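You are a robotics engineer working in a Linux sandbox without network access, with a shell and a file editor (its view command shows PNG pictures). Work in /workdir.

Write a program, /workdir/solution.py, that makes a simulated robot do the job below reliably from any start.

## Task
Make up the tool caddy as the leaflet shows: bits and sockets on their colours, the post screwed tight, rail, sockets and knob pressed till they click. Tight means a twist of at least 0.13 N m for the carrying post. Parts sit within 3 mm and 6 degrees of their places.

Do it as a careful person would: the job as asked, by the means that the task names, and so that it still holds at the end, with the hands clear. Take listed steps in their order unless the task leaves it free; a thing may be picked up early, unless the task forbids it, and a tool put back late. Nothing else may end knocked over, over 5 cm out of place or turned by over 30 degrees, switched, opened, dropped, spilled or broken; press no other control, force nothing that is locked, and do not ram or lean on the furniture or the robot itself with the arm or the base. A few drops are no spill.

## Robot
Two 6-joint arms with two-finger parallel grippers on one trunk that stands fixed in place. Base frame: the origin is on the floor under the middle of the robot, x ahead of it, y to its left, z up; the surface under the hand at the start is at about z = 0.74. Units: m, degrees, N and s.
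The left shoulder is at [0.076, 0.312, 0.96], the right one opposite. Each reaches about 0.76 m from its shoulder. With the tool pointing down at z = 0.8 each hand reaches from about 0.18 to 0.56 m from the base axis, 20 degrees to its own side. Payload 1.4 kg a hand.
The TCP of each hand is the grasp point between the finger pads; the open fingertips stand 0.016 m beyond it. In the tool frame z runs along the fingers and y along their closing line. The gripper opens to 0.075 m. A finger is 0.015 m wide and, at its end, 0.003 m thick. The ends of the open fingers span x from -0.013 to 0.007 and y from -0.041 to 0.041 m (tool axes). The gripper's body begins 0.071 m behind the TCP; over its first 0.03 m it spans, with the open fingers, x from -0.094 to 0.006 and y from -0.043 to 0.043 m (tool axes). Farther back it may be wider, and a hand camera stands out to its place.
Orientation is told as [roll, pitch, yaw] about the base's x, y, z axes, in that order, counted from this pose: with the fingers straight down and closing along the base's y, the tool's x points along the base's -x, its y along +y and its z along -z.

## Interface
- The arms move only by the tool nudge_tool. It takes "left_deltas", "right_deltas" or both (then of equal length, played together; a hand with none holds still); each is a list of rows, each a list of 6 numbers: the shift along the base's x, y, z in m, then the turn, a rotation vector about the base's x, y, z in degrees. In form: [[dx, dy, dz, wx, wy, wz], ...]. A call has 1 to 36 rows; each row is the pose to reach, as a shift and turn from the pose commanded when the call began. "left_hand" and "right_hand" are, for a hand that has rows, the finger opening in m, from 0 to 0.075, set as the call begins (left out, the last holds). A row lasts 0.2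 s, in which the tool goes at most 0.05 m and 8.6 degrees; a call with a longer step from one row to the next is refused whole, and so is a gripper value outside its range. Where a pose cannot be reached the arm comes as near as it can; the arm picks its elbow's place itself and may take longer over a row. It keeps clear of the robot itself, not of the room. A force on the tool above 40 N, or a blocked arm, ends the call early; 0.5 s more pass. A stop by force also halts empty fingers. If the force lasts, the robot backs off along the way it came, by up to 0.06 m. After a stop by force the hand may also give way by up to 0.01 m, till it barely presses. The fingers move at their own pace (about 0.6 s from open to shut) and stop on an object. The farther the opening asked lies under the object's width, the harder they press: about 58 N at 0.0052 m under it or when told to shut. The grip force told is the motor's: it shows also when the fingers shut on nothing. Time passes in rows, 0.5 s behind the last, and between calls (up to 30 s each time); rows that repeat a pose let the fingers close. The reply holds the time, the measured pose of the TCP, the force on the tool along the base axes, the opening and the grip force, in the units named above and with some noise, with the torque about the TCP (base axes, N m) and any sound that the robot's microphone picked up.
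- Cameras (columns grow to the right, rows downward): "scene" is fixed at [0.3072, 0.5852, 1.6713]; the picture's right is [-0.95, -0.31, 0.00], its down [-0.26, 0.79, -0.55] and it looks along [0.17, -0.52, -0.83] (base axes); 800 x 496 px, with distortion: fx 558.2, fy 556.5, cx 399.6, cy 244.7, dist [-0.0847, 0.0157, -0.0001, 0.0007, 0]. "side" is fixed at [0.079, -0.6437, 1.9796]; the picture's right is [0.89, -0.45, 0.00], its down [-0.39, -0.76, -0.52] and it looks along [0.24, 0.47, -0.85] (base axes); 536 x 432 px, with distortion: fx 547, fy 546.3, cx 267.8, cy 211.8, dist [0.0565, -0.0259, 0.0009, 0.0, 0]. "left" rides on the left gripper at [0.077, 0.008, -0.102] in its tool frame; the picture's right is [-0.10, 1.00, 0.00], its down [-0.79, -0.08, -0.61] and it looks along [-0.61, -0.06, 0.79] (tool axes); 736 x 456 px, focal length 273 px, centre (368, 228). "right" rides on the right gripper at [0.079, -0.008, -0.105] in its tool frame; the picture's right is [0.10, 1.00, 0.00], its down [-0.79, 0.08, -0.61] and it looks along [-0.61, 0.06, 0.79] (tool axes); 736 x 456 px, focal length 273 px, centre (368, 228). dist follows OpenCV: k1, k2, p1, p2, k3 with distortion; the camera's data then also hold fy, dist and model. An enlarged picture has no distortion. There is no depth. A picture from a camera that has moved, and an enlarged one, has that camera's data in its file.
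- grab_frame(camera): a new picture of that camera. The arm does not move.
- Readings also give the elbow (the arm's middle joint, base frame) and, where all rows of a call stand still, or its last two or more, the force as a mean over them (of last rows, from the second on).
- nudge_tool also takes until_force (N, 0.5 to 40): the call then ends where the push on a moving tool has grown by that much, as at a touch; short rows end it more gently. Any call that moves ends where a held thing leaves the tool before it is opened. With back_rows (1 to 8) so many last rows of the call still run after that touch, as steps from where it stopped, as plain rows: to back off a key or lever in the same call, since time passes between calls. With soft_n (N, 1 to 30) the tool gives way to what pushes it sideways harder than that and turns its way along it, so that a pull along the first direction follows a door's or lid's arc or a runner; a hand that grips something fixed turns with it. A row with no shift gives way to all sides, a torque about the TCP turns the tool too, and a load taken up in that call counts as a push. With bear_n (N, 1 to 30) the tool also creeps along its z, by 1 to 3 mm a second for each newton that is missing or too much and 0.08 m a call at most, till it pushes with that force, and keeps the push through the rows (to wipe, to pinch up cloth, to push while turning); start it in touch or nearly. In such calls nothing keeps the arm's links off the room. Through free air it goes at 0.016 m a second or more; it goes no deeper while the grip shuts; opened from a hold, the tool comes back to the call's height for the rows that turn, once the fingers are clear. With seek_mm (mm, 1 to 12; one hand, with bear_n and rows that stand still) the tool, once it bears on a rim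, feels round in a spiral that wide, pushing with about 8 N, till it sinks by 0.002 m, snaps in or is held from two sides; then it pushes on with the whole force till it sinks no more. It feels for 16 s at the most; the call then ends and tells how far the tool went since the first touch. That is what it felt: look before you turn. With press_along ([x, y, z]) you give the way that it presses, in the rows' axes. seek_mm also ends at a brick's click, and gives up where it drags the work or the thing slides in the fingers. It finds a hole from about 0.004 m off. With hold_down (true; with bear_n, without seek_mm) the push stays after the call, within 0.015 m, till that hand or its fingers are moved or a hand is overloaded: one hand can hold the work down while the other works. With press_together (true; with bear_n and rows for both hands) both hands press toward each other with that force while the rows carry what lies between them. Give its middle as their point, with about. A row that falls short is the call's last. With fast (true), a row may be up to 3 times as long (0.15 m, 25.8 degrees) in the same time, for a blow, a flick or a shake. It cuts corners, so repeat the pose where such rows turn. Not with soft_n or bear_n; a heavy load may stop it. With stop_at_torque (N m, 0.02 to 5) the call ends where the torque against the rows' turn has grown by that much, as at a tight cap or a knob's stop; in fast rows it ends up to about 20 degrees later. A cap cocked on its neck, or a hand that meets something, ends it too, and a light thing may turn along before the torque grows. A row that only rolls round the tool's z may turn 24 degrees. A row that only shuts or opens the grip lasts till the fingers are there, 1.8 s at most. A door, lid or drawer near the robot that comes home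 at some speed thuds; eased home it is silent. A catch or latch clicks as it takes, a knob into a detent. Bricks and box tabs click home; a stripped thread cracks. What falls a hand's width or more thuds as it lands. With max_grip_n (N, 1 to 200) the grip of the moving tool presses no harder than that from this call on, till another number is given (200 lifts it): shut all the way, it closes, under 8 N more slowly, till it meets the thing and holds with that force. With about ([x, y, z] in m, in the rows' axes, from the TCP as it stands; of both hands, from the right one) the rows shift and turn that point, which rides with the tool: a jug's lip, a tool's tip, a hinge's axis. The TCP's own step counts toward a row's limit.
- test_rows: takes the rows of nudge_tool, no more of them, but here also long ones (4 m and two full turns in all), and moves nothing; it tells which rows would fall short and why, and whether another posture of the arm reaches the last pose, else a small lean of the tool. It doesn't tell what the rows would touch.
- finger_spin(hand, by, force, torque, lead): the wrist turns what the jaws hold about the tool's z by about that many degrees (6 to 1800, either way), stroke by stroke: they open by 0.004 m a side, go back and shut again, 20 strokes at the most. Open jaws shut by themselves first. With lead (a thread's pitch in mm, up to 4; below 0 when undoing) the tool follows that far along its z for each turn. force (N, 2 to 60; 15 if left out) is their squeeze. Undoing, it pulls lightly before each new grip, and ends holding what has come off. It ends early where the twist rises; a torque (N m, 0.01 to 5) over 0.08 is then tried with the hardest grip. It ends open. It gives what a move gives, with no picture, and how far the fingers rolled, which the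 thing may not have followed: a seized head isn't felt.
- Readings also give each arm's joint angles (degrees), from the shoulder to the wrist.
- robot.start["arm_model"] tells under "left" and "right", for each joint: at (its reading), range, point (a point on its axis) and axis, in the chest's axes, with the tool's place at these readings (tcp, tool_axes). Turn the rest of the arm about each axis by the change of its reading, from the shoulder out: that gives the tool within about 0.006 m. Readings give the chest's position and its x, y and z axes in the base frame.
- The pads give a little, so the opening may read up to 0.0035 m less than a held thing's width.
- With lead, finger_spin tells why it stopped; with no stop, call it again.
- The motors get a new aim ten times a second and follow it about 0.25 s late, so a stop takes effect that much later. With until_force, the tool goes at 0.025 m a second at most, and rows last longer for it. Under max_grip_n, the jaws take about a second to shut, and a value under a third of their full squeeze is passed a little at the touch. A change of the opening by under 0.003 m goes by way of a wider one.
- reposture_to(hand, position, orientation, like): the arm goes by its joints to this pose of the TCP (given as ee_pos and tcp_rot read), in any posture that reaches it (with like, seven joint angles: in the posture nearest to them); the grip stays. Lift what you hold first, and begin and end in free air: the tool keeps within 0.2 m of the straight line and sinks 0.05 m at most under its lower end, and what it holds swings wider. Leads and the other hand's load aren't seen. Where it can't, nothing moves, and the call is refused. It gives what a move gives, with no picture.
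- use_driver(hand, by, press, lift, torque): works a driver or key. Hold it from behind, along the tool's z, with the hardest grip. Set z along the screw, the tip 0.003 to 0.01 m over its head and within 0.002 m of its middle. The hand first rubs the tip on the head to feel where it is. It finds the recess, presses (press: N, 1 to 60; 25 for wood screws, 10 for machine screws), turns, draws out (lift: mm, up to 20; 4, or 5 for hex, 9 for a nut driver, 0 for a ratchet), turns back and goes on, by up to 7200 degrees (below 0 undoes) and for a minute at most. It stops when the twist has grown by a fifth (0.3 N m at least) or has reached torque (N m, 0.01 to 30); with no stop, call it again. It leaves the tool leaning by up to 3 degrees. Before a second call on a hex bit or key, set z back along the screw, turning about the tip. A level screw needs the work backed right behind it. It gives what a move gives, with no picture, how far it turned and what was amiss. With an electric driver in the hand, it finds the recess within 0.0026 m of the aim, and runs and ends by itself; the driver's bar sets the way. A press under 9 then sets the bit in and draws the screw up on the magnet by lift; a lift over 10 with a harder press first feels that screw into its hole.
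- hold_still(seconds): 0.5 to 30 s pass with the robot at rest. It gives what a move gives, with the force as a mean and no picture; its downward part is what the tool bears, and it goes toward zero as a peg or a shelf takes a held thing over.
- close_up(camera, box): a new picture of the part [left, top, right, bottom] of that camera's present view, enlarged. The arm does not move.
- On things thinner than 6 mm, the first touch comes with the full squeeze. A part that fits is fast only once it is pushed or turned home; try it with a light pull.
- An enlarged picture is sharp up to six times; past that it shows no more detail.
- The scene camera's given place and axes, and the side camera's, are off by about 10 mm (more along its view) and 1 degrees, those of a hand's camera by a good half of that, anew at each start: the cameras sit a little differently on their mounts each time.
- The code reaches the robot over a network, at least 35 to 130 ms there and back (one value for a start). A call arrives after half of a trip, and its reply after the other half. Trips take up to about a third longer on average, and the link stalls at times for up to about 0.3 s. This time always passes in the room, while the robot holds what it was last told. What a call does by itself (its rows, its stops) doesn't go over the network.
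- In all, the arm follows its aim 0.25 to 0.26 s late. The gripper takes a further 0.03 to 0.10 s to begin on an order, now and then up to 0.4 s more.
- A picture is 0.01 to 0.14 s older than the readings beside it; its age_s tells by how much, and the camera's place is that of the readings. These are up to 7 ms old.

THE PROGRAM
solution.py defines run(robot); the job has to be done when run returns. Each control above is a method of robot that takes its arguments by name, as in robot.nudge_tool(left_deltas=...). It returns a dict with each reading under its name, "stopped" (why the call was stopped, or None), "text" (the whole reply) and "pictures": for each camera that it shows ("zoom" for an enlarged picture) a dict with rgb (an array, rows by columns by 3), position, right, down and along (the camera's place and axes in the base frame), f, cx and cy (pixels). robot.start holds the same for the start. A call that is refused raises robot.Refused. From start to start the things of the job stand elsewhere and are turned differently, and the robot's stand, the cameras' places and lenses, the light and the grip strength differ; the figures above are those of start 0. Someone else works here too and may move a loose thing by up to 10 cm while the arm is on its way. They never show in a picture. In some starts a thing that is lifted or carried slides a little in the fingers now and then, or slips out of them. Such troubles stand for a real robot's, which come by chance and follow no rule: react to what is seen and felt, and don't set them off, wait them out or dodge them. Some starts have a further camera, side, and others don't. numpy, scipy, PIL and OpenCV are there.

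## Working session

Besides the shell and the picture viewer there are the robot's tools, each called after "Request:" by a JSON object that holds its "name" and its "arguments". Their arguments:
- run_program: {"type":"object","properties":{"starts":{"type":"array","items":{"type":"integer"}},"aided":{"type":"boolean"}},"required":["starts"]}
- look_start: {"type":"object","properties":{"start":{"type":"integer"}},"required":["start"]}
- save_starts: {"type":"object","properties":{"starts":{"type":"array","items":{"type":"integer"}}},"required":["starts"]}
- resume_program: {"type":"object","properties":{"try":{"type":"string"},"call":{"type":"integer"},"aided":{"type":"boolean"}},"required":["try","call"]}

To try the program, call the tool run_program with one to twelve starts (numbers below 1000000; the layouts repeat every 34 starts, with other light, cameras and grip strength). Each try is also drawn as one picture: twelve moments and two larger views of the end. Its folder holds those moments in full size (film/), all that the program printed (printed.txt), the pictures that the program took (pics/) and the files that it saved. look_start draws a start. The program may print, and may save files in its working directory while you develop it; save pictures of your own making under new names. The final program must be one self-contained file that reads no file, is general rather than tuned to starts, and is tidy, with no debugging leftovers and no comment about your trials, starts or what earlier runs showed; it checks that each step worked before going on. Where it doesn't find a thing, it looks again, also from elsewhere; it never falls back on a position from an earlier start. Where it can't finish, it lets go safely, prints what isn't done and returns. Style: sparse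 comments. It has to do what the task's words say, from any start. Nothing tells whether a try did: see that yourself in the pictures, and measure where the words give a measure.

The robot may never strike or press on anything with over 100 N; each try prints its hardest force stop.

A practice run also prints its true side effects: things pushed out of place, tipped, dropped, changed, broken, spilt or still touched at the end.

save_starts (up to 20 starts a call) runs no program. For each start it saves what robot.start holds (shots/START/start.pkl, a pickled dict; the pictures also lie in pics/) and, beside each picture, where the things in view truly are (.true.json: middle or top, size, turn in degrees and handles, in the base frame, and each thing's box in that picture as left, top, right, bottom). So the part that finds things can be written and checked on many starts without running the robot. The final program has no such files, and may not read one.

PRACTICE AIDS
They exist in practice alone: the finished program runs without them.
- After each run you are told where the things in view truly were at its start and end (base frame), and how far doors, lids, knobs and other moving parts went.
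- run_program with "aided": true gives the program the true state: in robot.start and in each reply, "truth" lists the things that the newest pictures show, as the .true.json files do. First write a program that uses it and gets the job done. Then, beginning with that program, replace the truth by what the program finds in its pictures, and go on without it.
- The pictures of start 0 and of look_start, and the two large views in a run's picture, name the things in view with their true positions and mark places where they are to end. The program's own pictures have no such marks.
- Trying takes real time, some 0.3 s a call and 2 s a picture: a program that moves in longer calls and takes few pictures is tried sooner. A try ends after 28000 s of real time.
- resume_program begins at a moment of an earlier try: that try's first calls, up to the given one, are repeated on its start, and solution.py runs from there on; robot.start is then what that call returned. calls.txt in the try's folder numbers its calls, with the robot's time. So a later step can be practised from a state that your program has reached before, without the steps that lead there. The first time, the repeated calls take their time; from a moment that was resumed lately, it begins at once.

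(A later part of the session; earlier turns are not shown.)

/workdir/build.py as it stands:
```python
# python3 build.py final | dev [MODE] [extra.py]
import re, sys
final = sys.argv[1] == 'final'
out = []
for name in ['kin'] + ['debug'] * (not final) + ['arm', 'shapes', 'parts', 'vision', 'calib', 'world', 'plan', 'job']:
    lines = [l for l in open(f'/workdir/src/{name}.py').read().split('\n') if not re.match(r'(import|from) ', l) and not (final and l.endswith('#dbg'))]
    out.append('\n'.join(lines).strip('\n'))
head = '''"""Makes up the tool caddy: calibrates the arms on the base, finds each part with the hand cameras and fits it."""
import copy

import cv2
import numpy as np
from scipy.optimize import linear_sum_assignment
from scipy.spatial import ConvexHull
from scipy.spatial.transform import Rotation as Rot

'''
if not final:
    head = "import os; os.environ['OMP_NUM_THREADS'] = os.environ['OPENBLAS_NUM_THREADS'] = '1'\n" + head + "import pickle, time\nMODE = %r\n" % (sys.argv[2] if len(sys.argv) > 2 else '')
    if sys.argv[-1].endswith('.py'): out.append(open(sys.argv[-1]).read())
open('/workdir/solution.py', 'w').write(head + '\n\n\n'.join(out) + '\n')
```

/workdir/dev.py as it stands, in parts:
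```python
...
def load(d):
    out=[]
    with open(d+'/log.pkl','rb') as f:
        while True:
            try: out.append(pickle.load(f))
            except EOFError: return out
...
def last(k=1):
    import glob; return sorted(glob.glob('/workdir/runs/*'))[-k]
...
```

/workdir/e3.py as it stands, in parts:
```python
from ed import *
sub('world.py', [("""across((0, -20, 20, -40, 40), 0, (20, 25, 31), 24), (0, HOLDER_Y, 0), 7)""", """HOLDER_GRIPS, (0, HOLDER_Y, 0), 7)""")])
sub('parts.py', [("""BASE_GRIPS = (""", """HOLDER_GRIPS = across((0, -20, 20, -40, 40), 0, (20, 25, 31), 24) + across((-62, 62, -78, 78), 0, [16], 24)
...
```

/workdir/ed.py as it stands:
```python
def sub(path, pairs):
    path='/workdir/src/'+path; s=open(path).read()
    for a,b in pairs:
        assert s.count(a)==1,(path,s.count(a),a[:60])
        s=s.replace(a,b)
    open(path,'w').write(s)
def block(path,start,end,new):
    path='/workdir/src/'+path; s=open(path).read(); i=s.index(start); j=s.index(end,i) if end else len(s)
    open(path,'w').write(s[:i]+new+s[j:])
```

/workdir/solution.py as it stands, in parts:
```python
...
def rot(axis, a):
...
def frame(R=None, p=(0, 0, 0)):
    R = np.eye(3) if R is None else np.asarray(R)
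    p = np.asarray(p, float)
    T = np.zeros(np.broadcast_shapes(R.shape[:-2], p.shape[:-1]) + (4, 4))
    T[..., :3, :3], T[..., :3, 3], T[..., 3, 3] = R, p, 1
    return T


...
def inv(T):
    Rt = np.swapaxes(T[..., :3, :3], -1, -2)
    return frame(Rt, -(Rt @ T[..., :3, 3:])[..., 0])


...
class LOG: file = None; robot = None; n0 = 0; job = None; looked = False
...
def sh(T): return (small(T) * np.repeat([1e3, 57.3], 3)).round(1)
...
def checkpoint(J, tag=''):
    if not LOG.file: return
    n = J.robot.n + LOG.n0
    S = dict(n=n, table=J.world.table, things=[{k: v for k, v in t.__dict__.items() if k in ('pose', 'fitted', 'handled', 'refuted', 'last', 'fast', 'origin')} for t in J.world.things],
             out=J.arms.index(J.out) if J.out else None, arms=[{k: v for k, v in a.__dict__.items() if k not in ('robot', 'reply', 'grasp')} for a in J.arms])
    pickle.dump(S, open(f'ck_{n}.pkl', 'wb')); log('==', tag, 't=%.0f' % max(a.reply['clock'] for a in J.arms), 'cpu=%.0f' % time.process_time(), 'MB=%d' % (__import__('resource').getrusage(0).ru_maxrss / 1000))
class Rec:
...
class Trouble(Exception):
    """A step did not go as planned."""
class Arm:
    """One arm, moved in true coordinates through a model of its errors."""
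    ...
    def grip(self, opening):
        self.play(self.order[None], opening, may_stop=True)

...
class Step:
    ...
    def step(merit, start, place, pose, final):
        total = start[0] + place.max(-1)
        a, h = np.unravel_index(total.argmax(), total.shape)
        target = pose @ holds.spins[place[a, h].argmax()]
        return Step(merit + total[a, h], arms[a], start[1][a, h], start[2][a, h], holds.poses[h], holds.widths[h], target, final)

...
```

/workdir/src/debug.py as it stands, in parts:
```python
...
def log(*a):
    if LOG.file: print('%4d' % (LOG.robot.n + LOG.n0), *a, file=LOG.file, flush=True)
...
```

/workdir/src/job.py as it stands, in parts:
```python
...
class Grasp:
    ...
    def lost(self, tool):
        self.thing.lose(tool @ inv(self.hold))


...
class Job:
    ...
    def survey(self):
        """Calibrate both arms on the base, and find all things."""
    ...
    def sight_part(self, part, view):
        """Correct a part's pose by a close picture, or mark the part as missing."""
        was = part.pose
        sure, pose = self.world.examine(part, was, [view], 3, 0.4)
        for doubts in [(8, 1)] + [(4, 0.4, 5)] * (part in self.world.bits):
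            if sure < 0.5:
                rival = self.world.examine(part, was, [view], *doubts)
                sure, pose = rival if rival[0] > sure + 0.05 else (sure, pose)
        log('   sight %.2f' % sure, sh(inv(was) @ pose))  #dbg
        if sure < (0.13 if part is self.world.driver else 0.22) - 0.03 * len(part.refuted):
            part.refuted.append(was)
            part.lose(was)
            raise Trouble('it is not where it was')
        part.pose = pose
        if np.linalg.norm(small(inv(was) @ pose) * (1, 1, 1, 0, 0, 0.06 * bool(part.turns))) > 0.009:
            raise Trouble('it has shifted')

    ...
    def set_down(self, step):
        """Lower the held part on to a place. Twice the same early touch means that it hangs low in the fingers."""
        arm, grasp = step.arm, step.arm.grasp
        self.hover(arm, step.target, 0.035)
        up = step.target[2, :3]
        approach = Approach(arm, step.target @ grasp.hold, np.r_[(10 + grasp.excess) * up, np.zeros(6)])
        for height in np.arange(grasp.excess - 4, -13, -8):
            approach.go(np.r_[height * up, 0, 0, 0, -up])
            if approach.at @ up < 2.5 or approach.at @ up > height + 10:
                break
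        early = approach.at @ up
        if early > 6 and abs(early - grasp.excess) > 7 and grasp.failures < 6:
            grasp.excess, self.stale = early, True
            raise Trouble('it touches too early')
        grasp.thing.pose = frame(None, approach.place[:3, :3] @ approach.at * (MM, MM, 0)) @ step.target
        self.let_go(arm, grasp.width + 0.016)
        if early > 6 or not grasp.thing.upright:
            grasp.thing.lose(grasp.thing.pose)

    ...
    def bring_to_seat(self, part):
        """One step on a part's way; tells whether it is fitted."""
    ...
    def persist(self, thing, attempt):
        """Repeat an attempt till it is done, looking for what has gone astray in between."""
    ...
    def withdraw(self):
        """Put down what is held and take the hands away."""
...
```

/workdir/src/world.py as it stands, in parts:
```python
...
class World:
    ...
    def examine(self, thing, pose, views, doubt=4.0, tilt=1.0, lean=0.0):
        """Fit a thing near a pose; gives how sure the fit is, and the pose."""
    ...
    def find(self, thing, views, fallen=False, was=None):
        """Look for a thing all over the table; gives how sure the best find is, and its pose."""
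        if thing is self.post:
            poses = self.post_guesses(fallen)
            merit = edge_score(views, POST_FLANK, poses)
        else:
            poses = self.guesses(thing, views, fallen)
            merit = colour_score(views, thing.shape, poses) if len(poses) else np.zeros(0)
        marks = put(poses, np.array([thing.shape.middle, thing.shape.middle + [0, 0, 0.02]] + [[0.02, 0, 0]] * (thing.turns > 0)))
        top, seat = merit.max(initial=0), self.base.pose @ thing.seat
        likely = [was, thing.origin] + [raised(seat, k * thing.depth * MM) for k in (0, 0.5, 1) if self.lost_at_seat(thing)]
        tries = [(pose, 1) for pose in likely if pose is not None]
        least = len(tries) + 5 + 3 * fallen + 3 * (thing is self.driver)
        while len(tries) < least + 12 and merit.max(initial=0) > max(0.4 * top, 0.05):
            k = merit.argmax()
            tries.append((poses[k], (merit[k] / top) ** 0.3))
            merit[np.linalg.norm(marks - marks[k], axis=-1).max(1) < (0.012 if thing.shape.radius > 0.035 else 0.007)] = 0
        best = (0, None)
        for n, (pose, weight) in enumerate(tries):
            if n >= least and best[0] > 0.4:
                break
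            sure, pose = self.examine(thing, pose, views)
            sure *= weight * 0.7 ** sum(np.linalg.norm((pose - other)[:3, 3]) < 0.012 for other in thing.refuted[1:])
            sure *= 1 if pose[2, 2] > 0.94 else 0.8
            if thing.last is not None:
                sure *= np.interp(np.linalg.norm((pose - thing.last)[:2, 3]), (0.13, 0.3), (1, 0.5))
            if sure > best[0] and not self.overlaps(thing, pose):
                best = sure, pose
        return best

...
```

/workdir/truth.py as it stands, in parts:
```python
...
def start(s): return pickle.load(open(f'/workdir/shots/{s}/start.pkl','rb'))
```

View /workdir/runs/045_start190/film.png

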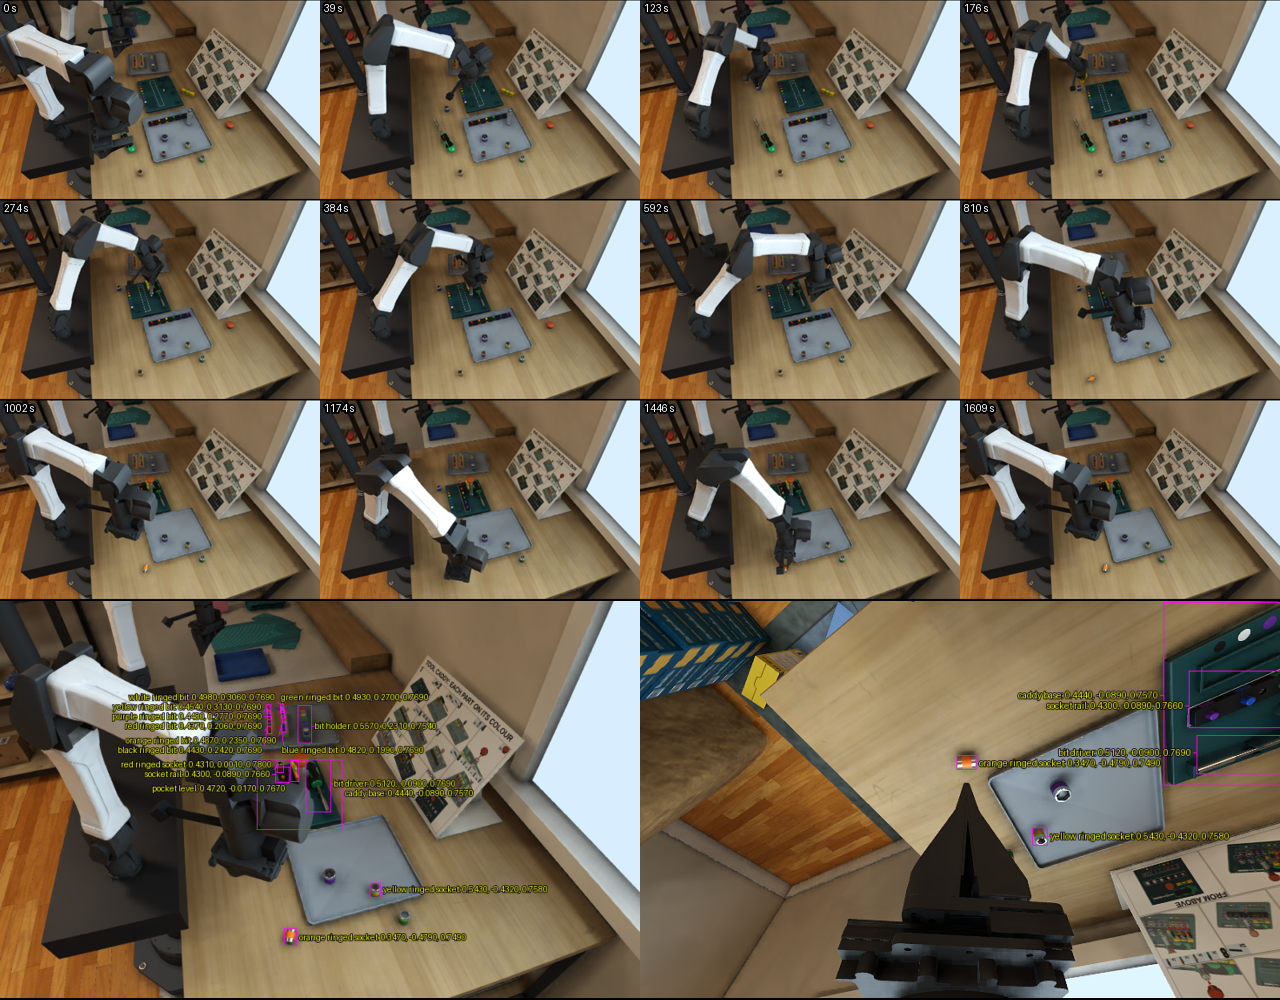

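```bash
cd /workdir; for d in runs/03[3-7]_* runs/043_* runs/045_*; do s=$(grep -h "slipped out\|slid in" $d/dbg.txt | awk '{printf "%s:%s%s(%s) ", $1,$3,($4=="it"?"":$4),($0~/slipped/?"OUT":"slid")}'); [ -n "$s" ] && echo "${d#runs/} $s | $(tail -1 $d/printed.txt | cut -c1-20)"; done; ls -d runs/03[3-7]_* runs/043_* runs/045_* | wc -l; cat runs/04[35]_*/dbg.txt | grep TROUBLE | sed 's/.*TROUBLE //; s/^[a-z]* \(socket\|bit\)/\1/' | sort | uniq -c | sort -rn | head -24; cat src/arm.py | sed -n 1,110p
```

```text
033_start122 354:rail(slid)  | Not done: rail, red 
033_start128 366:rail(slid)  | Not done: rail, red 
033_start131 405:rail(slid)  | Not done: rail, red 
033_start133 545:rail(slid)  | Not done: rail, red 
036_start124 463:rail(OUT) 835:purplesocket(OUT)  | The caddy is made up
036_start128 544:purplesocket(OUT)  | Not done: purple soc
036_start137 123:post(slid)  | The caddy is made up
037_start130 394:driver(OUT) 447:driver(slid)  | Not done: driver, po
037_start139 505:holder(OUT)  | The caddy is made up
037_start144 72:base(slid)  | The caddy is made up
043_start151 414:yellowsocket(OUT)  | Not done: yellow soc
043_start155 443:yellowsocket(OUT)  | The caddy is made up
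043_start157 1073:blackbit(slid)  | The caddy is made up
043_start164 610:greensocket(slid)  | The caddy is made up
045_start150 410:orangesocket(OUT)  | The caddy is made up
045_start154 162:level(slid) 166:level(slid)  | The caddy is made up
045_start162 349:rail(OUT)  | The caddy is made up
045_start167 147:driver(OUT) 597:holder(slid)  | The caddy is made up
045_start190 480:orangesocket(OUT)  | Not done: orange soc
62
      7 socket it does not go in
      6 bit it does not go in
      5 bit it is not where it was
      4 socket it slipped out of the fingers
      3 socket it is not where it was
      2 post it does not go in
      2 level it has slid in the fingers
      2 level it has shifted
      2 knob the fingers did not get round it
      2 holder the fingers did not get round it
      2 driver it is not where it was
      1 socket stopped in row 1 (right hand): the held thing left the tool; the commanded pose is now the measured one
      1 socket it has slid in the fingers
      1 rail the fingers did not get round it
      1 rail it slipped out of the fingers
      1 rail it is not where it was
      1 level it is out of reach this way
      1 knob it is not where it was
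      1 holder it has slid in the fingers
      1 driver it slipped out of the fingers
      1 bit it touches too early
      1 bit it has slid in the fingers
      1 base the base has shifted
      1 base it is not where it was
import numpy as np
from kin import *
from debug import *

STIFFNESS = np.array([75, 75, 75, 13, 13, 13])
# The corners of the hand's camera and body that come nearest to the robot's stand.
BULK = np.array([(x, side * y, z) for x, y, z in ((102, 24, -95), (102, 24, -128), (6, 44, -68), (-94, 44, -68), (0, 44, -250), (-85, 44, -250))
                 for side in (-1, 1)]) / 1000
# An arm's errors: joint offsets, twist of the camera's mount, joint sag under load, twist of the trunk.
SAG = np.r_[np.zeros(12), np.radians([0, 0.04, 0.01, 0.5, 1.2, 0]), np.zeros(6)]


def load_torques(hand, q):
    """Roughly what gravity asks of each joint."""
    (shoulder, elbow, knuckle, wrist), axes, tool = links(hand, q)
    masses = [(1.4, (shoulder + elbow) / 2), (1.0, (elbow + knuckle) / 2), (0.45, knuckle), (0.4, wrist),
              (0.7, wrist + 0.06 * tool[..., :3, 2])]
    torques = np.zeros(np.shape(q))
    for joint, at, axis, first in ((1, shoulder, axes[0][..., 1], 0), (2, elbow, axes[0][..., 1], 1),
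                                   (3, knuckle, axes[0][..., 1], 2), (4, wrist, axes[3][..., 0], 4)):
        lever = sum(m * (place - at) for m, place in masses[first:])
        torques[..., joint] = 9.81 * (lever[..., 0] * axis[..., 1] - lever[..., 1] * axis[..., 0])
    return torques


def camera_pose(picture):
    axes = np.array([picture['right'], picture['down'], picture['along']]).T
    return frame(Rot.from_matrix(axes).as_matrix(), picture['position'])


class Trouble(Exception):
    """A step did not go as planned."""


class Arm:
    """One arm, moved in true coordinates through a model of its errors."""

    def __init__(self, robot, hand):
        self.robot, self.hand = robot, hand
        self.errors, self.clicks, self.grasp = SAG.copy(), 0, None
        self.bound_for, self.shunned, self.stretch = None, [], STRETCHED
        # Where the fingers are seen to meet, along their closing line.
        self.tip, self.tips_seen = np.eye(4), [0.0]
        self.note(robot.start)
        self.order = self.q
        picture = robot.start['pictures'][hand]
        self.mount = inv(forward(hand, self.q)) @ camera_pose(picture)
        self.lens, self.gains = (picture['f'], np.array([picture['cx'], picture['cy']])), np.ones(3)

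    def true(self, q, errors=None):
        e = self.errors if errors is None else errors
        return twist(e[18:]) @ forward(self.hand, q + e[:6] + e[12:18] * load_torques(self.hand, q)) @ self.tip

    def camera(self, q, errors=None):
        e = self.errors if errors is None else errors
        return self.true(q, e) @ inv(self.tip) @ self.mount @ twist(e[6:12])

    def joints(self, pose, stretch=0):
        e = self.errors
        bent = solve(self.hand, inv(twist(e[18:])) @ pose @ inv(self.tip), np.maximum(stretch, self.stretch))[0] - e[:6]
        q = bent - e[12:18] * load_torques(self.hand, bent)
        return bent - e[12:18] * load_torques(self.hand, q)

    def room(self, poses):
        """How far the joints stay from their limits at these poses, and the hand from the robot's stand."""
        poses = inv(twist(self.errors[18:])) @ poses
        q, room = solve(self.hand, poses, self.stretch)
        q = q - self.errors[:6]
        x, y, z = np.moveaxis(put(poses, BULK), -1, 0)
        gap = np.minimum(np.hypot(np.maximum(x - 0.16, 0), np.maximum(z - 0.85, 0)),
                         np.hypot(np.hypot(x - 0.06, y - ARM_Y[self.hand]), np.maximum(z - 1, 0)) - 0.07)
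        return np.min([room, q[..., 2] - BEND - self.stretch, np.minimum(q - Q_LO, Q_HI - q).min(-1), 10 * (gap.min(-1) - 0.018)], 0)

    def column(self, pose, z):
        """Joint angles from a pose up to a height, with the elbow eased on the way."""
        rises = np.linspace(0, max(z - pose[2, 3], 0), 7)
        return self.joints(frame(None, rises[:, None] * (0, 0, 1)) @ pose, np.interp(rises, (0, 0.04), (0, EASY)))

    def motor(self, poses):
        """The frames of the wrist's motor, which does not roll with the hand."""
        return poses @ frame(DOWN @ rot(2, -self.joints(poses)[..., 5]), -TOOL)

    @property
    def pose(self):
        return self.true(self.q)

    def note(self, reply):
        self.q, self.reply = read_joints(reply, self.hand), reply
        self.opening, self.torque = reply[self.hand + '_opening'], reply[self.hand + '_wrist_torque'][2]
        heard = ' '.join(line for line in reply['text'].split('\n') if line.startswith('heard'))
        self.clicks += heard.count('snap') + heard.count('click') - heard.count('pop')

    def play(self, path, opening=None, may_stop=False, **options):
        """Send rows that take the command through these joint angles; tells why they stopped, if they did."""
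        start, poses = forward(self.hand, self.order), forward(self.hand, path)
        rows = np.c_[poses[:, :3, 3] - start[:3, 3], np.degrees(turn_of(poses[:, :3, :3] @ start[:3, :3].T))]
        if opening is not None:
            options[self.hand + '_hand'] = float(np.clip(opening, 0, 0.075))
        try:
            self.note(self.robot.nudge_tool(**{self.hand + '_deltas': rows.round(7).tolist()}, **options))
        except self.robot.Refused as refusal:
            raise Trouble(str(refusal))
        self.order, stopped = path[-1], self.reply['stopped']
        dropped = 'left the tool' in (stopped or '')
        if stopped or 'out of reach' in self.reply['text']:
            log('stop', (stopped or 'out of reach')[:90])  #dbg
            if stopped and not (may_stop or dropped) and path[:, 2].min() + 0.05 < self.q[2] < BEND + EASY:
                self.stretch = max(self.stretch, self.q[2] - BEND + 0.03)
                log('stretch', self.stretch)  #dbg
            self.relax()grep: runs/034_start124/dbg.txt: No such file or directory
grep: runs/035_start124/dbg.txt: No such file or directory
```

```bash
cd /workdir; sed -n 110,183p src/arm.py; cat > t66.py <<'E'
import pickle,glob,numpy as np
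for d in sorted(glob.glob('runs/0[1-4]*_start*')):
    try: f=open(d+'/log.pkl','rb')
    except: continue
    R=[]
    while True:
        try: R.append(pickle.load(f))
        except Exception: break
    for i,(n,name,kw,r) in enumerate(R):
        if 'left the tool' in (r.get('stopped') or ''):
            h='left' if 'left_deltas' in kw else 'right'
            j=max([k for k in range(i+1) if R[k][2].get(h+'_hand')==0] or [0])
            print(d[5:],n,i-j,'dt %.1f'%(r['clock']-R[j][3]['clock']),(np.array(r[h+'_ee_pos'])-R[j][3][h+'_ee_pos']).round(3), 'w %.0f'%(R[j][3][h+'_opening']*1e3))
E
python3 t66.py
```

```text
            self.relax()
        if self.grasp and (dropped or self.opening < self.grasp.opening - 0.005):
            self.grasp.lost(self.pose)
            self.grasp = None
            raise Trouble('it slipped out of the fingers')
        if stopped and not may_stop:
            raise Trouble(stopped)
        return stopped

    def relax(self):
        """Set the command to where the arm is; after a stop it is otherwise unknown."""
        self.order, reply = self.q, self.reply
        try:
            self.note(self.robot.reposture_to(hand=self.hand, position=list(reply[self.hand + '_ee_pos']),
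                                              orientation=list(reply[self.hand + '_tcp_rot']), like=list(reply[self.hand + '_joint angles'])))
        except self.robot.Refused as refusal:
            print(refusal)
        log('relax', sh(inv(self.true(self.order)) @ self.pose), self.reply['stopped'])  #dbg

    def follow(self, corners, speed=1.0, opening=None, rest=0, **options):
        """Take the command through these joint angles, easing in and out."""
        corners = np.vstack([self.order, corners])
        dense = np.concatenate([np.linspace(a, b, 12, endpoint=False) for a, b in zip(corners, corners[1:])] + [corners[-1:]])
        poses = forward(self.hand, dense)
        shift = np.linalg.norm(np.diff(poses[:, :3, 3], axis=0), axis=1)
        swing = np.linalg.norm(turn_of(poses[1:, :3, :3] @ np.swapaxes(poses[:-1, :3, :3], 1, 2)), axis=1)
        cost = np.r_[0, np.cumsum(np.maximum(shift / 0.04, swing / np.radians(7)) / speed + 1e-9)]
        n = int(np.ceil(cost[-1] + 1)) if cost[-1] > 0.3 else 1
        steps = np.minimum(np.minimum(np.arange(n) + 0.6, np.arange(n)[::-1] + 0.4), 1)
        at = np.cumsum(steps) / steps.sum() * cost[-1]
        path = np.array([np.interp(at, cost, column) for column in dense.T]).T
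        path = np.vstack([path] + [path[-1]] * max(rest, speed > 1))
        for part in np.array_split(path, int(max(np.ceil(len(path) / 36), np.ceil(swing.sum() / 2.7)))):
            stopped = self.play(part, opening, **options, **({'fast': True} if speed > 1 else {}))
            if stopped:
                return stopped

    def line(self, goal, speed=1.0, opening=None, **options):
        return self.follow(self.joints(between(self.true(self.order), goal, 6)), speed, opening, **options)

    def rise(self, height, speed=0.6):
        self.line(raised(self.true(self.order), height), speed)

    def grip(self, opening):
        self.play(self.order[None], opening, may_stop=True)

    def miss(self, goal):
        return np.r_[goal[:3, 3] - self.pose[:3, 3], turn_of(goal[:3, :3] @ self.pose[:3, :3].T)]

    def expect(self, q):
        if np.linalg.norm(self.miss(self.true(q))[:3]) > 0.035:
            log('short', self.miss(self.true(q)))  #dbg
            self.relax()
            raise Trouble('the arm does not get there')

    def settle(self, goal, speed=0.3, near=0.0006, tries=7):
        """Move the command on till, in spite of friction, the readings agree with a pose; gives how far off it stays."""
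        target = self.joints(goal)
        for k in range(tries):
            gain = 0.8 if k else 1
            order = self.order + gain * (target - self.q)
            if gain * np.linalg.norm(self.miss(goal) * (1, 1, 0.6, 0.04, 0.04, 0.06)) < near * (0.6 + k / 5):
                break
            if k and np.linalg.norm((self.true(order) - goal)[:3, 3]) > 0.017:
                break
            self.follow([order], speed)
            if 'leant' in self.reply['text']:
                raise Trouble('the arm touches something')
        log('   settle', k, (self.miss(goal)[:3] * 1e3).round(1), 'lead', ((self.true(self.order) - self.pose)[:3, 3] * 1e3).round(1))  #dbg
        return np.linalg.norm(self.miss(goal)[:3])

    def push(self, poses, forces, lead, speed=0.15, **options):
        """Go through poses with the command ahead by lead, and wind up the soft joints to push with each force."""
        return self.follow(self.joints(poses) + lead + forces @ jacobian(self.hand, self.q)[:3] / STIFFNESS, speed, **options)
017_start0 63 1 dt 2.3 [0.002 0.001 0.162] w 23
032_start114 707 1 dt 2.2 [0.013 0.002 0.145] w 21
032_start114 759 0 dt 0.0 [0. 0. 0.] w 0
032_start120 761 2 dt 2.8 [-0.002  0.001  0.08 ] w 24
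032_start120 812 2 dt 2.7 [-0.004  0.002  0.08 ] w 24
036_start124 464 4 dt 8.9 [-0.233  0.161  0.036] w 23
036_start124 834 1 dt 2.4 [0.    0.001 0.118] w 25
036_start128 545 2 dt 2.6 [-0.002  0.     0.087] w 25
037_start130 393 2 dt 2.7 [0.023 0.029 0.075] w 34
037_start139 504 1 dt 2.3 [-0.001  0.001  0.112] w 24
040_start130 12 2 dt 3.8 [-0.078 -0.048  0.058] w 34
043_start151 415 2 dt 3.1 [-0.005  0.004  0.152] w 18
043_start155 442 1 dt 2.4 [ 0.005 -0.001  0.154] w 18
045_start150 409 1 dt 2.4 [-0.002  0.001  0.083] w 23
045_start162 348 1 dt 2.8 [-0.001  0.003  0.172] w 8
045_start167 146 2 dt 5.3 [-0.097  0.198  0.137] w 34
045_start190 479 1 dt 2.5 [-0.001  0.002  0.159] w 17
```

```bash
cd /workdir; cat > e.py <<'E'
from ed import *
sub('world.py',[
("""        least = len(tries) + 5 + 3 * fallen + 3 * (thing is self.driver)
        while len(tries) < least + 12 and merit.max(initial=0) > max(0.4 * top, 0.05):
            k = merit.argmax()
            tries.append((poses[k], (merit[k] / top) ** 0.3))
            merit[np.linalg.norm(marks - marks[k], axis=-1).max(1) < (0.012 if thing.shape.radius > 0.035 else 0.007)] = 0
""","""        least, novelty = len(tries) + 5 + 5 * fallen + 3 * (thing is self.driver), 1.0 * (merit > max(0.4 * top, 0.05))
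        while len(tries) < least + 12 and novelty.any():
            k = (merit * novelty).argmax()
            tries.append((poses[k], (merit[k] / top) ** 0.3))
            gaps = np.linalg.norm(marks - marks[k], axis=-1)
            novelty[(gaps[:, 0] < 0.02) & (abs(poses[:, 2, 2] - poses[k, 2, 2]) < 0.1)] *= 0.85 if fallen else 1
            novelty[gaps.max(1) < (0.012 if thing.shape.radius > 0.035 else 0.007)] = 0
"""),
])
sub('job.py',[
("""        log('   sight %.2f' % sure, sh(inv(was) @ pose))  #dbg
""","""        log('   sight %.2f' % sure, sh(inv(was) @ pose))  #dbg
        if part in self.world.sockets and part.last is not None:
            rival = self.world.examine(part, pose @ frame(rot(0, np.pi), 2 * part.shape.middle), [view], 3, 0.4)
            log('   other end %.2f' % rival[0], was[:3, 2].round(2))  #dbg
            sure, pose = rival if rival[0] > sure + (0.15 if part.upright else 0.05) else (sure, pose)
"""),
("""        if early > 6 or not grasp.thing.upright:
""","""        if early > 6 or 0.1 < abs(step.target[2, 2]) < 0.99:
"""),
])
E
python3 e.py
cat > x23.py <<'E'
def run(robot):
    import traceback
    rng = np.random.default_rng(int(abs(robot.start['left_ee_pos'][0] * 1e4 + robot.start['right_ee_pos'][1] * 1e7)))
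    robot = Rec(robot); job = Job(robot); LOG.job = job; W = job.world
    drops = set(rng.choice([s.name for s in W.sockets], 5, replace=False)) | set(rng.choice(['level', 'driver', 'post', 'knob', 'rail', 'holder'], 3, replace=False))
    bit = W.bits[rng.integers(8)]; drops.add(bit.name); log('DROPS', [str(d) for d in drops])
    follow = Arm.follow
    def dropping(self, *a, **k):
        r = follow(self, *a, **k); g = self.grasp
        if g and g.thing.name in drops and (self.pose @ inv(g.hold))[2, 3] > g.thing.origin[2, 3] + 0.03:
            drops.discard(g.thing.name); self.grasp = None; self.grip(g.opening + 0.012); g.lost(self.pose)
            log('DROP', g.thing.name, g.thing.last[:3, 3].round(3)); raise Trouble('it slipped out of the fingers')
        return r
    Arm.follow = dropping
    job.survey(); checkpoint(job, 'survey')
    job.persist(W.base, job.draw_base_near)
    for part in W.parts:
        if part in W.bits and part is not bit or part.carrier and not part.carrier.fitted: continue
        try:
            part.searches = 0
            job.persist(part, job.tighten if part is W.post else lambda: job.bring_to_seat(part))
        except Exception as reason:
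            log('STOP', reason, '' if isinstance(reason, (Stuck, Trouble)) else traceback.format_exc())
    job.withdraw()
    print([p.name for p in W.parts if not p.fitted and (p not in W.bits or p is bit)], sum(a.clicks for a in job.arms))
E
python3 build.py dev '' x23.py; python3 -c "
import solution as s
W=s.World(); print(W.sockets[0].shape.middle)"; cat bench.py | head -40
```

```text
[0.    0.    0.014]
# python3 bench.py [-p] dirs... : run take_stock offline on the survey pictures
from ov import *
import world as wm, debug
from t6 import topdown, TN
def survey_of(dr):
    ck=min(glob.glob(dr+'/ck_*.pkl'),key=lambda f:int(f.split('_')[-1][:-4])); n=int(ck.split('_')[-1][:-4]); L=loadp(dr); J=offjob(ck)
    V=[getview(J,L,e[0]) for e in L[1:] if e[0]<=n and 'path' in e[3]]
    return J,V,truth(int(dr.split('start')[-1])%34)
def err(t,T):
    n=TN.get(t.name,t.name.replace(' ',' ringed '))
    if n not in T or t.pose is None: return None
    return np.linalg.norm(t.middle[:2]-T[n]['centre'][:2])*1e3
if __name__=='__main__':
    ims=[]; pics='-p' in sys.argv
    for dr in [a for a in sys.argv[1:] if a[0]!='-']:
        J,V,T=survey_of(dr); W=World(); W.base.pose=J.world.base.pose; S={}; t0=time.time()
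        wm.log=lambda *a:S.__setitem__(a[1],a[2]) if a[0]=='found' else S.setdefault('m',[]).append(a[0][0]+a[0][-3:]) if a[0][:4]!='bits' else None
        W.take_stock(V); o=''
        for t in (W.holder,W.rail,W.driver,W.level,W.knob,*W.sockets,W.post):
            e=err(t,T); o+=' %s%s%s'%(t.name[:2],S.get(t.name,'')[1:],'!' if t.pose is None else '' if e is None else '(%.0f)'%e)
        eb=[err(b,T) for b in W.bits]
        print(dr[-3:],''.join(S['m']),o,'bits',max(99 if e is None else round(e) for e in eb),'%.0fs'%(time.time()-t0),flush=True)
        if pics: im=topdown(W,V); cv2.putText(im,dr[-3:],(5,20),0,.7,(255,255,255),2); ims.append(im[20:400,40:700])
    if pics:
        while len(ims)%2: ims.append(ims[0]*0)
        cv2.imwrite('o.png',np.vstack([np.hstack(ims[i:i+2]) for i in range(0,len(ims),2)]))
```

Request:
{"name": "run_program", "arguments": {"starts": [160,161,163,166], "aided": true}}

```text
start 160: the program ran to its end; ended at 2470 s after 1956 calls; force stops 0; side effects: none; picture: runs/046_start160/film.png
truly, at the start (base frame, m): caddy base middle [0.518, -0.122, 0.757], turned -90.0 degrees; bit holder middle [0.669, 0.05, 0.75], turned -86.0 degrees; red ringed bit middle [0.433, 0.11, 0.769], turned -90.0 degrees; orange ringed bit middle [0.478, 0.146, 0.769], turned -90.0 degrees; yellow ringed bit middle [0.433, 0.218, 0.769], turned -90.0 degrees; green ringed bit middle [0.478, 0.182, 0.769], turned -90.0 degrees; blue ringed bit middle [0.478, 0.11, 0.769], turned -90.0 degrees; purple ringed bit middle [0.433, 0.182, 0.769], turned -90.0 degrees; white ringed bit middle [0.478, 0.218, 0.769], turned -90.0 degrees; black ringed bit middle [0.433, 0.146, 0.769], turned -90.0 degrees; pocket level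 middle [0.468, 0.334, 0.751], turned 154.0 degrees; bit driver middle [0.42, -0.536, 0.753], turned 81.0 degrees; socket rail middle [0.518, -0.319, 0.753], turned 0.0 degrees; red ringed socket middle [0.272, -0.402, 0.754], turned 178.0 degrees; orange ringed socket middle [0.366, -0.08, 0.754], turned 134.0 degrees; yellow ringed socket middle [0.656, -0.174, 0.754], turned -167.0 degrees
truly, at the end (base frame, m): caddy base middle [0.444, -0.101, 0.757], turned -88.0 degrees; bit holder middle [0.355, -0.506, 0.75], turned 91.0 degrees; red ringed bit middle [0.43, 0.112, 0.769], turned -90.0 degrees; orange ringed bit middle [0.475, 0.148, 0.769], turned -90.0 degrees; yellow ringed bit middle [0.431, 0.22, 0.769], turned -90.0 degrees; green ringed bit middle [0.476, 0.184, 0.769], turned -90.0 degrees; blue ringed bit middle [0.475, 0.112, 0.769], turned -90.0 degrees; purple ringed bit middle [0.431, 0.184, 0.769], turned -90.0 degrees; white ringed bit middle [0.476, 0.22, 0.769], turned -90.0 degrees; black ringed bit middle [0.43, 0.148, 0.769], turned -90.0 degrees; pocket level middle [0.47, -0.028, 0.767], turned 92.0 degrees; bit driver middle [0.512, -0.098, 0.769], turned -178.0 degrees; socket rail middle [0.43, -0.101, 0.766], turned -88.0 degrees; red ringed socket middle [0.27, -0.401, 0.754], turned 178.0 degrees; orange ringed socket middle [0.309, -0.041, 0.754], turned 134.0 degrees; yellow ringed socket middle [0.656, -0.174, 0.754], turned -167.0 degrees
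nothing moved
it found no way there; nothing moved
blue socket: the arm does not get there
blue socket: the arm does not get there
blue socket: the arm does not get there
blue socket: the arm does not get there
blue socket: the arm does not get there
blue socket: the arm does not get there
blue socket: the arm does not get there
blue socket: the arm does not get there
blue socket: the arm does not get there
it found no way there; nothing moved
blue socket: the arm does not get there
blue socket: the arm does not get there
blue socket: the arm does not get there
blue socket: the arm does not get there
blue socket: the arm does not get there
blue socket: the arm does not get there
purple socket: the arm does not get there
purple socket: the arm does not get there
purple socket: the arm does not get there
purple socket: the arm does not get there
purple socket: the arm does not get there
purple socket: the arm does not get there
it found no way there; nothing moved
it found no way there; nothing moved
purple socket: the arm does not get there
purple socket: the arm does not get there
it found no way there; nothing moved
purple socket: the arm does not get there
purple socket: the arm does not get there
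purple socket: the arm does not get there
purple socket: the arm does not get there
purple socket: the arm does not get there
purple socket: the arm does not get there
purple socket: the arm does not get there
purple socket: the arm does not get there
purple socket: the arm does not get there
purple socket: the arm does not get there
holder: the arm does not get there
it found no way there; nothing moved
it found no way there; nothing moved
holder: the arm does not get there
holder: the arm does not get there
holder: the arm does not get there
holder: the arm does not get there
holder: the arm does not get there
holder: the arm does not get there
holder: the arm does not get there
holder: the arm does not get there
holder: the arm does not get there
it found no way there; nothing moved
it found no way there; nothing moved
it found no way there; nothing moved
holder: the arm does not get there
holder: the arm does not get there
holder: the arm does not get there
holder: the arm does not get there
holder: the arm does not get there
holder: the arm does not get there
holder: the arm does not get there
holder: the arm does not get there
['knob', 'red socket', 'orange socket', 'yellow socket', 'green socket', 'blue socket', 'purple socket', 'holder', 'green bit'] 1

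start 161: the program ran to its end; ended at 1733 s after 1244 calls; force stops 0; side effects: none; picture: runs/046_start161/film.png
truly, at the start (base frame, m): caddy base middle [0.488, -0.115, 0.757], turned -90.0 degrees; bit holder middle [0.488, 0.353, 0.75], turned 175.0 degrees; red ringed bit middle [0.433, 0.11, 0.769], turned -90.0 degrees; orange ringed bit middle [0.478, 0.146, 0.769], turned -90.0 degrees; yellow ringed bit middle [0.433, 0.218, 0.769], turned -90.0 degrees; green ringed bit middle [0.478, 0.182, 0.769], turned -90.0 degrees; blue ringed bit middle [0.478, 0.11, 0.769], turned -90.0 degrees; purple ringed bit middle [0.433, 0.182, 0.769], turned -90.0 degrees; white ringed bit middle [0.478, 0.218, 0.769], turned -90.0 degrees; black ringed bit middle [0.433, 0.146, 0.769], turned -90.0 degrees; pocket level middle [0.612, 0.087, 0.755], turned -73.0 degrees; bit driver middle [0.466, -0.53, 0.756], turned -61.0 degrees; socket rail middle [0.518, -0.319, 0.753], turned 0.0 degrees; red ringed socket middle [0.337, -0.445, 0.754], turned -108.0 degrees; orange ringed socket middle [0.356, -0.176, 0.754], turned 122.0 degrees; yellow ringed socket middle [0.622, -0.482, 0.758], turned -139.0 degrees
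truly, at the end (base frame, m): caddy base middle [0.433, -0.101, 0.757], turned -89.0 degrees; bit holder middle [0.37, -0.103, 0.766], turned -89.0 degrees; red ringed bit middle [0.433, 0.11, 0.769], turned -90.0 degrees; orange ringed bit middle [0.478, 0.146, 0.769], turned -90.0 degrees; yellow ringed bit middle [0.433, 0.218, 0.769], turned -90.0 degrees; green ringed bit middle [0.478, 0.182, 0.769], turned -90.0 degrees; blue ringed bit middle [0.37, -0.114, 0.785], turned -158.0 degrees; purple ringed bit middle [0.433, 0.182, 0.769], turned -90.0 degrees; white ringed bit middle [0.478, 0.218, 0.769], turned -90.0 degrees; black ringed bit middle [0.433, 0.146, 0.769], turned -90.0 degrees; pocket level middle [0.46, -0.029, 0.767], turned -89.0 degrees; bit driver middle [0.502, -0.099, 0.769], turned -179.0 degrees; socket rail middle [0.419, -0.102, 0.766], turned -89.0 degrees; red ringed socket middle [0.417, -0.012, 0.78], turned -35.0 degrees; orange ringed socket middle [0.418, -0.048, 0.78], turned -146.0 degrees; yellow ringed socket middle [0.418, -0.084, 0.78], turned -6.0 degrees
base: it slipped out of the fingers
knob: it slipped out of the fingers
rail: it slipped out of the fingers
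red socket: it slipped out of the fingers
yellow socket: it slipped out of the fingers
yellow socket: it does not go in
green socket: it slipped out of the fingers
green socket: it does not go in
blue socket: it slipped out of the fingers
holder: it slipped out of the fingers
blue bit: it slipped out of the fingers
[] 8

start 163: the program ran to its end; ended at 2046 s after 1520 calls; force stops 0; side effects: none; picture: runs/046_start163/film.png
truly, at the start (base frame, m): caddy base middle [0.436, -0.091, 0.757], turned 179.0 degrees; bit holder middle [0.598, 0.153, 0.754], turned -90.0 degrees; red ringed bit middle [0.483, 0.11, 0.769], turned -90.0 degrees; orange ringed bit middle [0.528, 0.146, 0.769], turned -90.0 degrees; yellow ringed bit middle [0.483, 0.218, 0.769], turned -90.0 degrees; green ringed bit middle [0.528, 0.182, 0.769], turned -90.0 degrees; blue ringed bit middle [0.528, 0.11, 0.769], turned -90.0 degrees; purple ringed bit middle [0.483, 0.182, 0.769], turned -90.0 degrees; white ringed bit middle [0.528, 0.218, 0.769], turned -90.0 degrees; black ringed bit middle [0.483, 0.146, 0.769], turned -90.0 degrees; pocket level middle [0.68, -0.074, 0.751], turned -106.0 degrees; bit driver middle [0.539, -0.468, 0.757], turned 97.0 degrees; socket rail middle [0.55, -0.335, 0.753], turned -6.0 degrees; red ringed socket middle [0.351, -0.221, 0.754], turned -54.0 degrees; orange ringed socket middle [0.658, -0.24, 0.754], turned 13.0 degrees; yellow ringed socket middle [0.706, -0.215, 0.754], turned -61.0 degrees
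truly, at the end (base frame, m): caddy base middle [0.435, -0.092, 0.757], turned 179.0 degrees; bit holder middle [0.437, -0.031, 0.766], turned 179.0 degrees; red ringed bit middle [0.482, 0.11, 0.769], turned -90.0 degrees; orange ringed bit middle [0.527, 0.146, 0.769], turned -90.0 degrees; yellow ringed bit middle [0.481, 0.216, 0.769], turned -91.0 degrees; green ringed bit middle [0.527, 0.182, 0.769], turned -90.0 degrees; blue ringed bit middle [0.527, 0.11, 0.769], turned -90.0 degrees; purple ringed bit middle [0.482, 0.182, 0.769], turned -90.0 degrees; white ringed bit middle [0.504, 0.243, 0.749], turned -102.0 degrees; black ringed bit middle [0.482, 0.146, 0.769], turned -90.0 degrees; pocket level middle [0.749, -0.222, 0.751], turned -89.0 degrees; bit driver middle [0.434, -0.162, 0.769], turned 89.0 degrees; socket rail middle [0.435, -0.078, 0.766], turned 179.0 degrees; red ringed socket middle [0.525, -0.08, 0.78], turned 84.0 degrees; orange ringed socket middle [0.489, -0.08, 0.78], turned 21.0 degrees; yellow ringed socket middle [0.453, -0.079, 0.78], turned 97.0 degrees
level: it slipped out of the fingers
level: it slipped out of the fingers
knob: it slipped out of the fingers
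rail: it slipped out of the fingers
red socket: it slipped out of the fingers
orange socket: it slipped out of the fingers
green socket: it slipped out of the fingers
blue socket: it slipped out of the fingers
white bit: it slipped out of the fingers
white bit: the fingers did not get round it
white bit: it is not where it was
['level', 'white bit'] 8

start 166: the program ran to its end; ended at 1682 s after 1315 calls; force stops 0; side effects: none; picture: runs/046_start166/film.png
truly, at the start (base frame, m): caddy base middle [0.511, -0.118, 0.757], turned -92.0 degrees; bit holder middle [0.569, 0.166, 0.754], turned -131.0 degrees; red ringed bit middle [0.433, 0.11, 0.769], turned -90.0 degrees; orange ringed bit middle [0.478, 0.146, 0.769], turned -90.0 degrees; yellow ringed bit middle [0.433, 0.218, 0.769], turned -90.0 degrees; green ringed bit middle [0.478, 0.182, 0.769], turned -90.0 degrees; blue ringed bit middle [0.478, 0.11, 0.769], turned -90.0 degrees; purple ringed bit middle [0.433, 0.182, 0.769], turned -90.0 degrees; white ringed bit middle [0.478, 0.218, 0.769], turned -90.0 degrees; black ringed bit middle [0.433, 0.146, 0.769], turned -90.0 degrees; pocket level middle [0.547, 0.34, 0.751], turned 118.0 degrees; bit driver middle [0.518, -0.471, 0.757], turned -90.0 degrees; socket rail middle [0.358, -0.438, 0.749], turned 93.0 degrees; red ringed socket middle [0.654, -0.185, 0.754], turned -164.0 degrees; orange ringed socket middle [0.419, -0.293, 0.758], turned -148.0 degrees; yellow ringed socket middle [0.752, -0.353, 0.754], turned -134.0 degrees
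truly, at the end (base frame, m): caddy base middle [0.455, -0.13, 0.757], turned -91.0 degrees; bit holder middle [0.393, -0.129, 0.766], turned -91.0 degrees; red ringed bit middle [0.432, 0.11, 0.769], turned -90.0 degrees; orange ringed bit middle [0.394, -0.074, 0.785], turned 113.0 degrees; yellow ringed bit middle [0.432, 0.218, 0.769], turned -90.0 degrees; green ringed bit middle [0.333, 0.074, 0.765], turned -151.0 degrees; blue ringed bit middle [0.477, 0.11, 0.769], turned -90.0 degrees; purple ringed bit middle [0.432, 0.182, 0.769], turned -90.0 degrees; white ringed bit middle [0.477, 0.218, 0.769], turned -90.0 degrees; black ringed bit middle [0.432, 0.146, 0.769], turned -90.0 degrees; pocket level middle [0.483, -0.058, 0.767], turned 89.0 degrees; bit driver middle [0.524, -0.131, 0.769], turned 180.0 degrees; socket rail middle [0.441, -0.13, 0.766], turned -90.0 degrees; red ringed socket middle [0.441, -0.04, 0.78], turned -152.0 degrees; orange ringed socket middle [0.441, -0.076, 0.78], turned -46.0 degrees; yellow ringed socket middle [0.441, -0.112, 0.78], turned -153.0 degrees
driver: it slipped out of the fingers
post: it slipped out of the fingers
knob: it slipped out of the fingers
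red socket: it slipped out of the fingers
orange socket: it slipped out of the fingers
yellow socket: it slipped out of the fingers
blue socket: it slipped out of the fingers
purple socket: it slipped out of the fingers
orange bit: it slipped out of the fingers
[] 8
```

```bash
cd /workdir; n=$(grep -n "does not get there" runs/046_start160/dbg.txt | head -1 | cut -d: -f1); grep "take \|TROUBLE\|DROP\|STOP\|found knob" runs/046_start160/dbg.txt | head -32 | cut -c1-130; sed -n "$((n-14)),$((n+16))p" runs/046_start160/dbg.txt | cut -c1-150
```

```text
   0 DROPS ['yellow socket', 'level', 'green bit', 'orange socket', 'red socket', 'knob', 'purple socket', 'blue socket', 'holder'
  62 found knob 0.56 [ 0.001 -0.001  1.     0.664 -0.406  0.741]
  62 take orange socket right -2.9 staging tilt 0 [ 0.357 -0.079  0.741]
  74 DROP orange socket [ 0.355 -0.079  0.782]
  74 TROUBLE base it slipped out of the fingers
 113 found knob 0.53 [ 0.001 -0.     1.     0.668 -0.407  0.738]
 113 take orange socket right -2.9 staging tilt 0 [ 0.356 -0.079  0.74 ]
 132 take base right -0.6 staging tilt 0 [ 0.509 -0.121  0.74 ]
 148 take level left -1.5 final tilt 22 [0.46  0.335 0.743]
 151 TROUBLE level it is not where it was
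 212 found knob 0.48 [ 0.001  0.001  1.     0.667 -0.406  0.739]
 212 take level left -1.5 final tilt 23 [0.511 0.391 0.738]
 225 DROP level [0.51  0.388 0.821]
 225 TROUBLE level it slipped out of the fingers
 263 found knob 0.47 [ 0.004  0.001  1.     0.667 -0.406  0.739]
 263 take level left -1.9 final tilt 15 [0.507 0.394 0.739]
 282 take driver right -1.6 final tilt 15 [ 0.408 -0.534  0.741]
 309 take post right -1.5 final tilt 23 [ 0.582 -0.368  0.744]
 332 take post right -2.1 final tilt 0 [ 0.461 -0.1    0.756]
 426 take knob right -2.7 final tilt 36 [ 0.667 -0.406  0.739]
 441 DROP knob [ 0.646 -0.401  0.879]
 441 TROUBLE knob it slipped out of the fingers
 477 found knob 0.67 [-0.022 -0.004 -1.     0.738 -0.408  0.766]
 477 take holder right -18.2 staging tilt 50 [0.661 0.049 0.739]
 492 DROP holder [0.677 0.029 0.845]
 492 TROUBLE knob it slipped out of the fingers
 553 found knob 0.60 [-0.045  0.022 -0.999  0.743 -0.409  0.764]
 553 take holder right -23.9 staging tilt 54 [0.678 0.036 0.74 ]
 577 take holder right -5.1 final tilt 47 [ 0.336 -0.48   0.74 ]
 606 take holder right -12.7 final tilt 47 [ 0.342 -0.5    0.74 ]
 674 found knob 0.04 [ 0.399  0.6   -0.693  0.848 -0.262  0.774]
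 710 found knob 0.05 [ 0.554  0.668 -0.497  0.846 -0.261  0.772]
 817 take red socket right -0.5 final tilt 0 [ 0.26  -0.403  0.74 ]
 822    sight 0.65 [ 0.6  0.8 -0.4 -0.  -0.  -0. ]
 823    settle 1 [ 0.5 -0.4 -0.3] lead [ 0.8  1.9 -0.1]
 825    settle 2 [-0.4 -0.2  0.4] lead [-0.6  2.   0.1]
 826    settle 1 [ 0.1 -0.8 -0.7] lead [-0.5  1.2 -0.6]
 827    grip 15.7 of 17.0 [ 1.3 -0.5 -0.1  0.1  0.5  0.1]
 829 DROP red socket [ 0.259 -0.401  0.887]
 829 TROUBLE red socket it slipped out of the fingers
 835 stop out of reach
 836 relax [-0.  -0.1 -0.   0.1 -0.  -0. ] None
 837 stop out of reach
 838 relax [ 0.1 -0.2 -0.1  0.1 -0.1 -0. ] None
 838 short [-0.0019  0.002  -0.0395 -0.0509 -0.0394  0.1649]
 839 relax [-0.   0.2  0.  -0.1 -0.   0. ] None
 839 TROUBLE red socket the arm does not get there
 844 stop out of reach
 845 relax [-0.  -0.3 -0.   0.1 -0.   0.1] None
 846 stop out of reach
 847 relax [-0.  -0.1 -0.   0.1 -0.  -0. ] None
 847 short [-0.0019  0.0021 -0.0408 -0.036  -0.0336  0.1331]
 848 relax [ 0.   0.1  0.  -0.1  0.   0. ] None
 848 TROUBLE red socket the arm does not get there
 853 stop out of reach
 854 relax [-0.1 -0.3 -0.   0.  -0.   0.1] None
 855 stop out of reach
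 856 relax [ 0.  -0.1 -0.   0.   0.   0.1] None
 856 short [-0.0017  0.0016 -0.0398 -0.0434 -0.0445  0.1606]
 857 relax [ 0.  -0.  -0.  -0.   0.  -0.1] None
 857 TROUBLE red socket the arm does not get there
 862 stop out of reach
 863 relax [ 0.  -0.1 -0.  -0.  -0.   0.1] None
```

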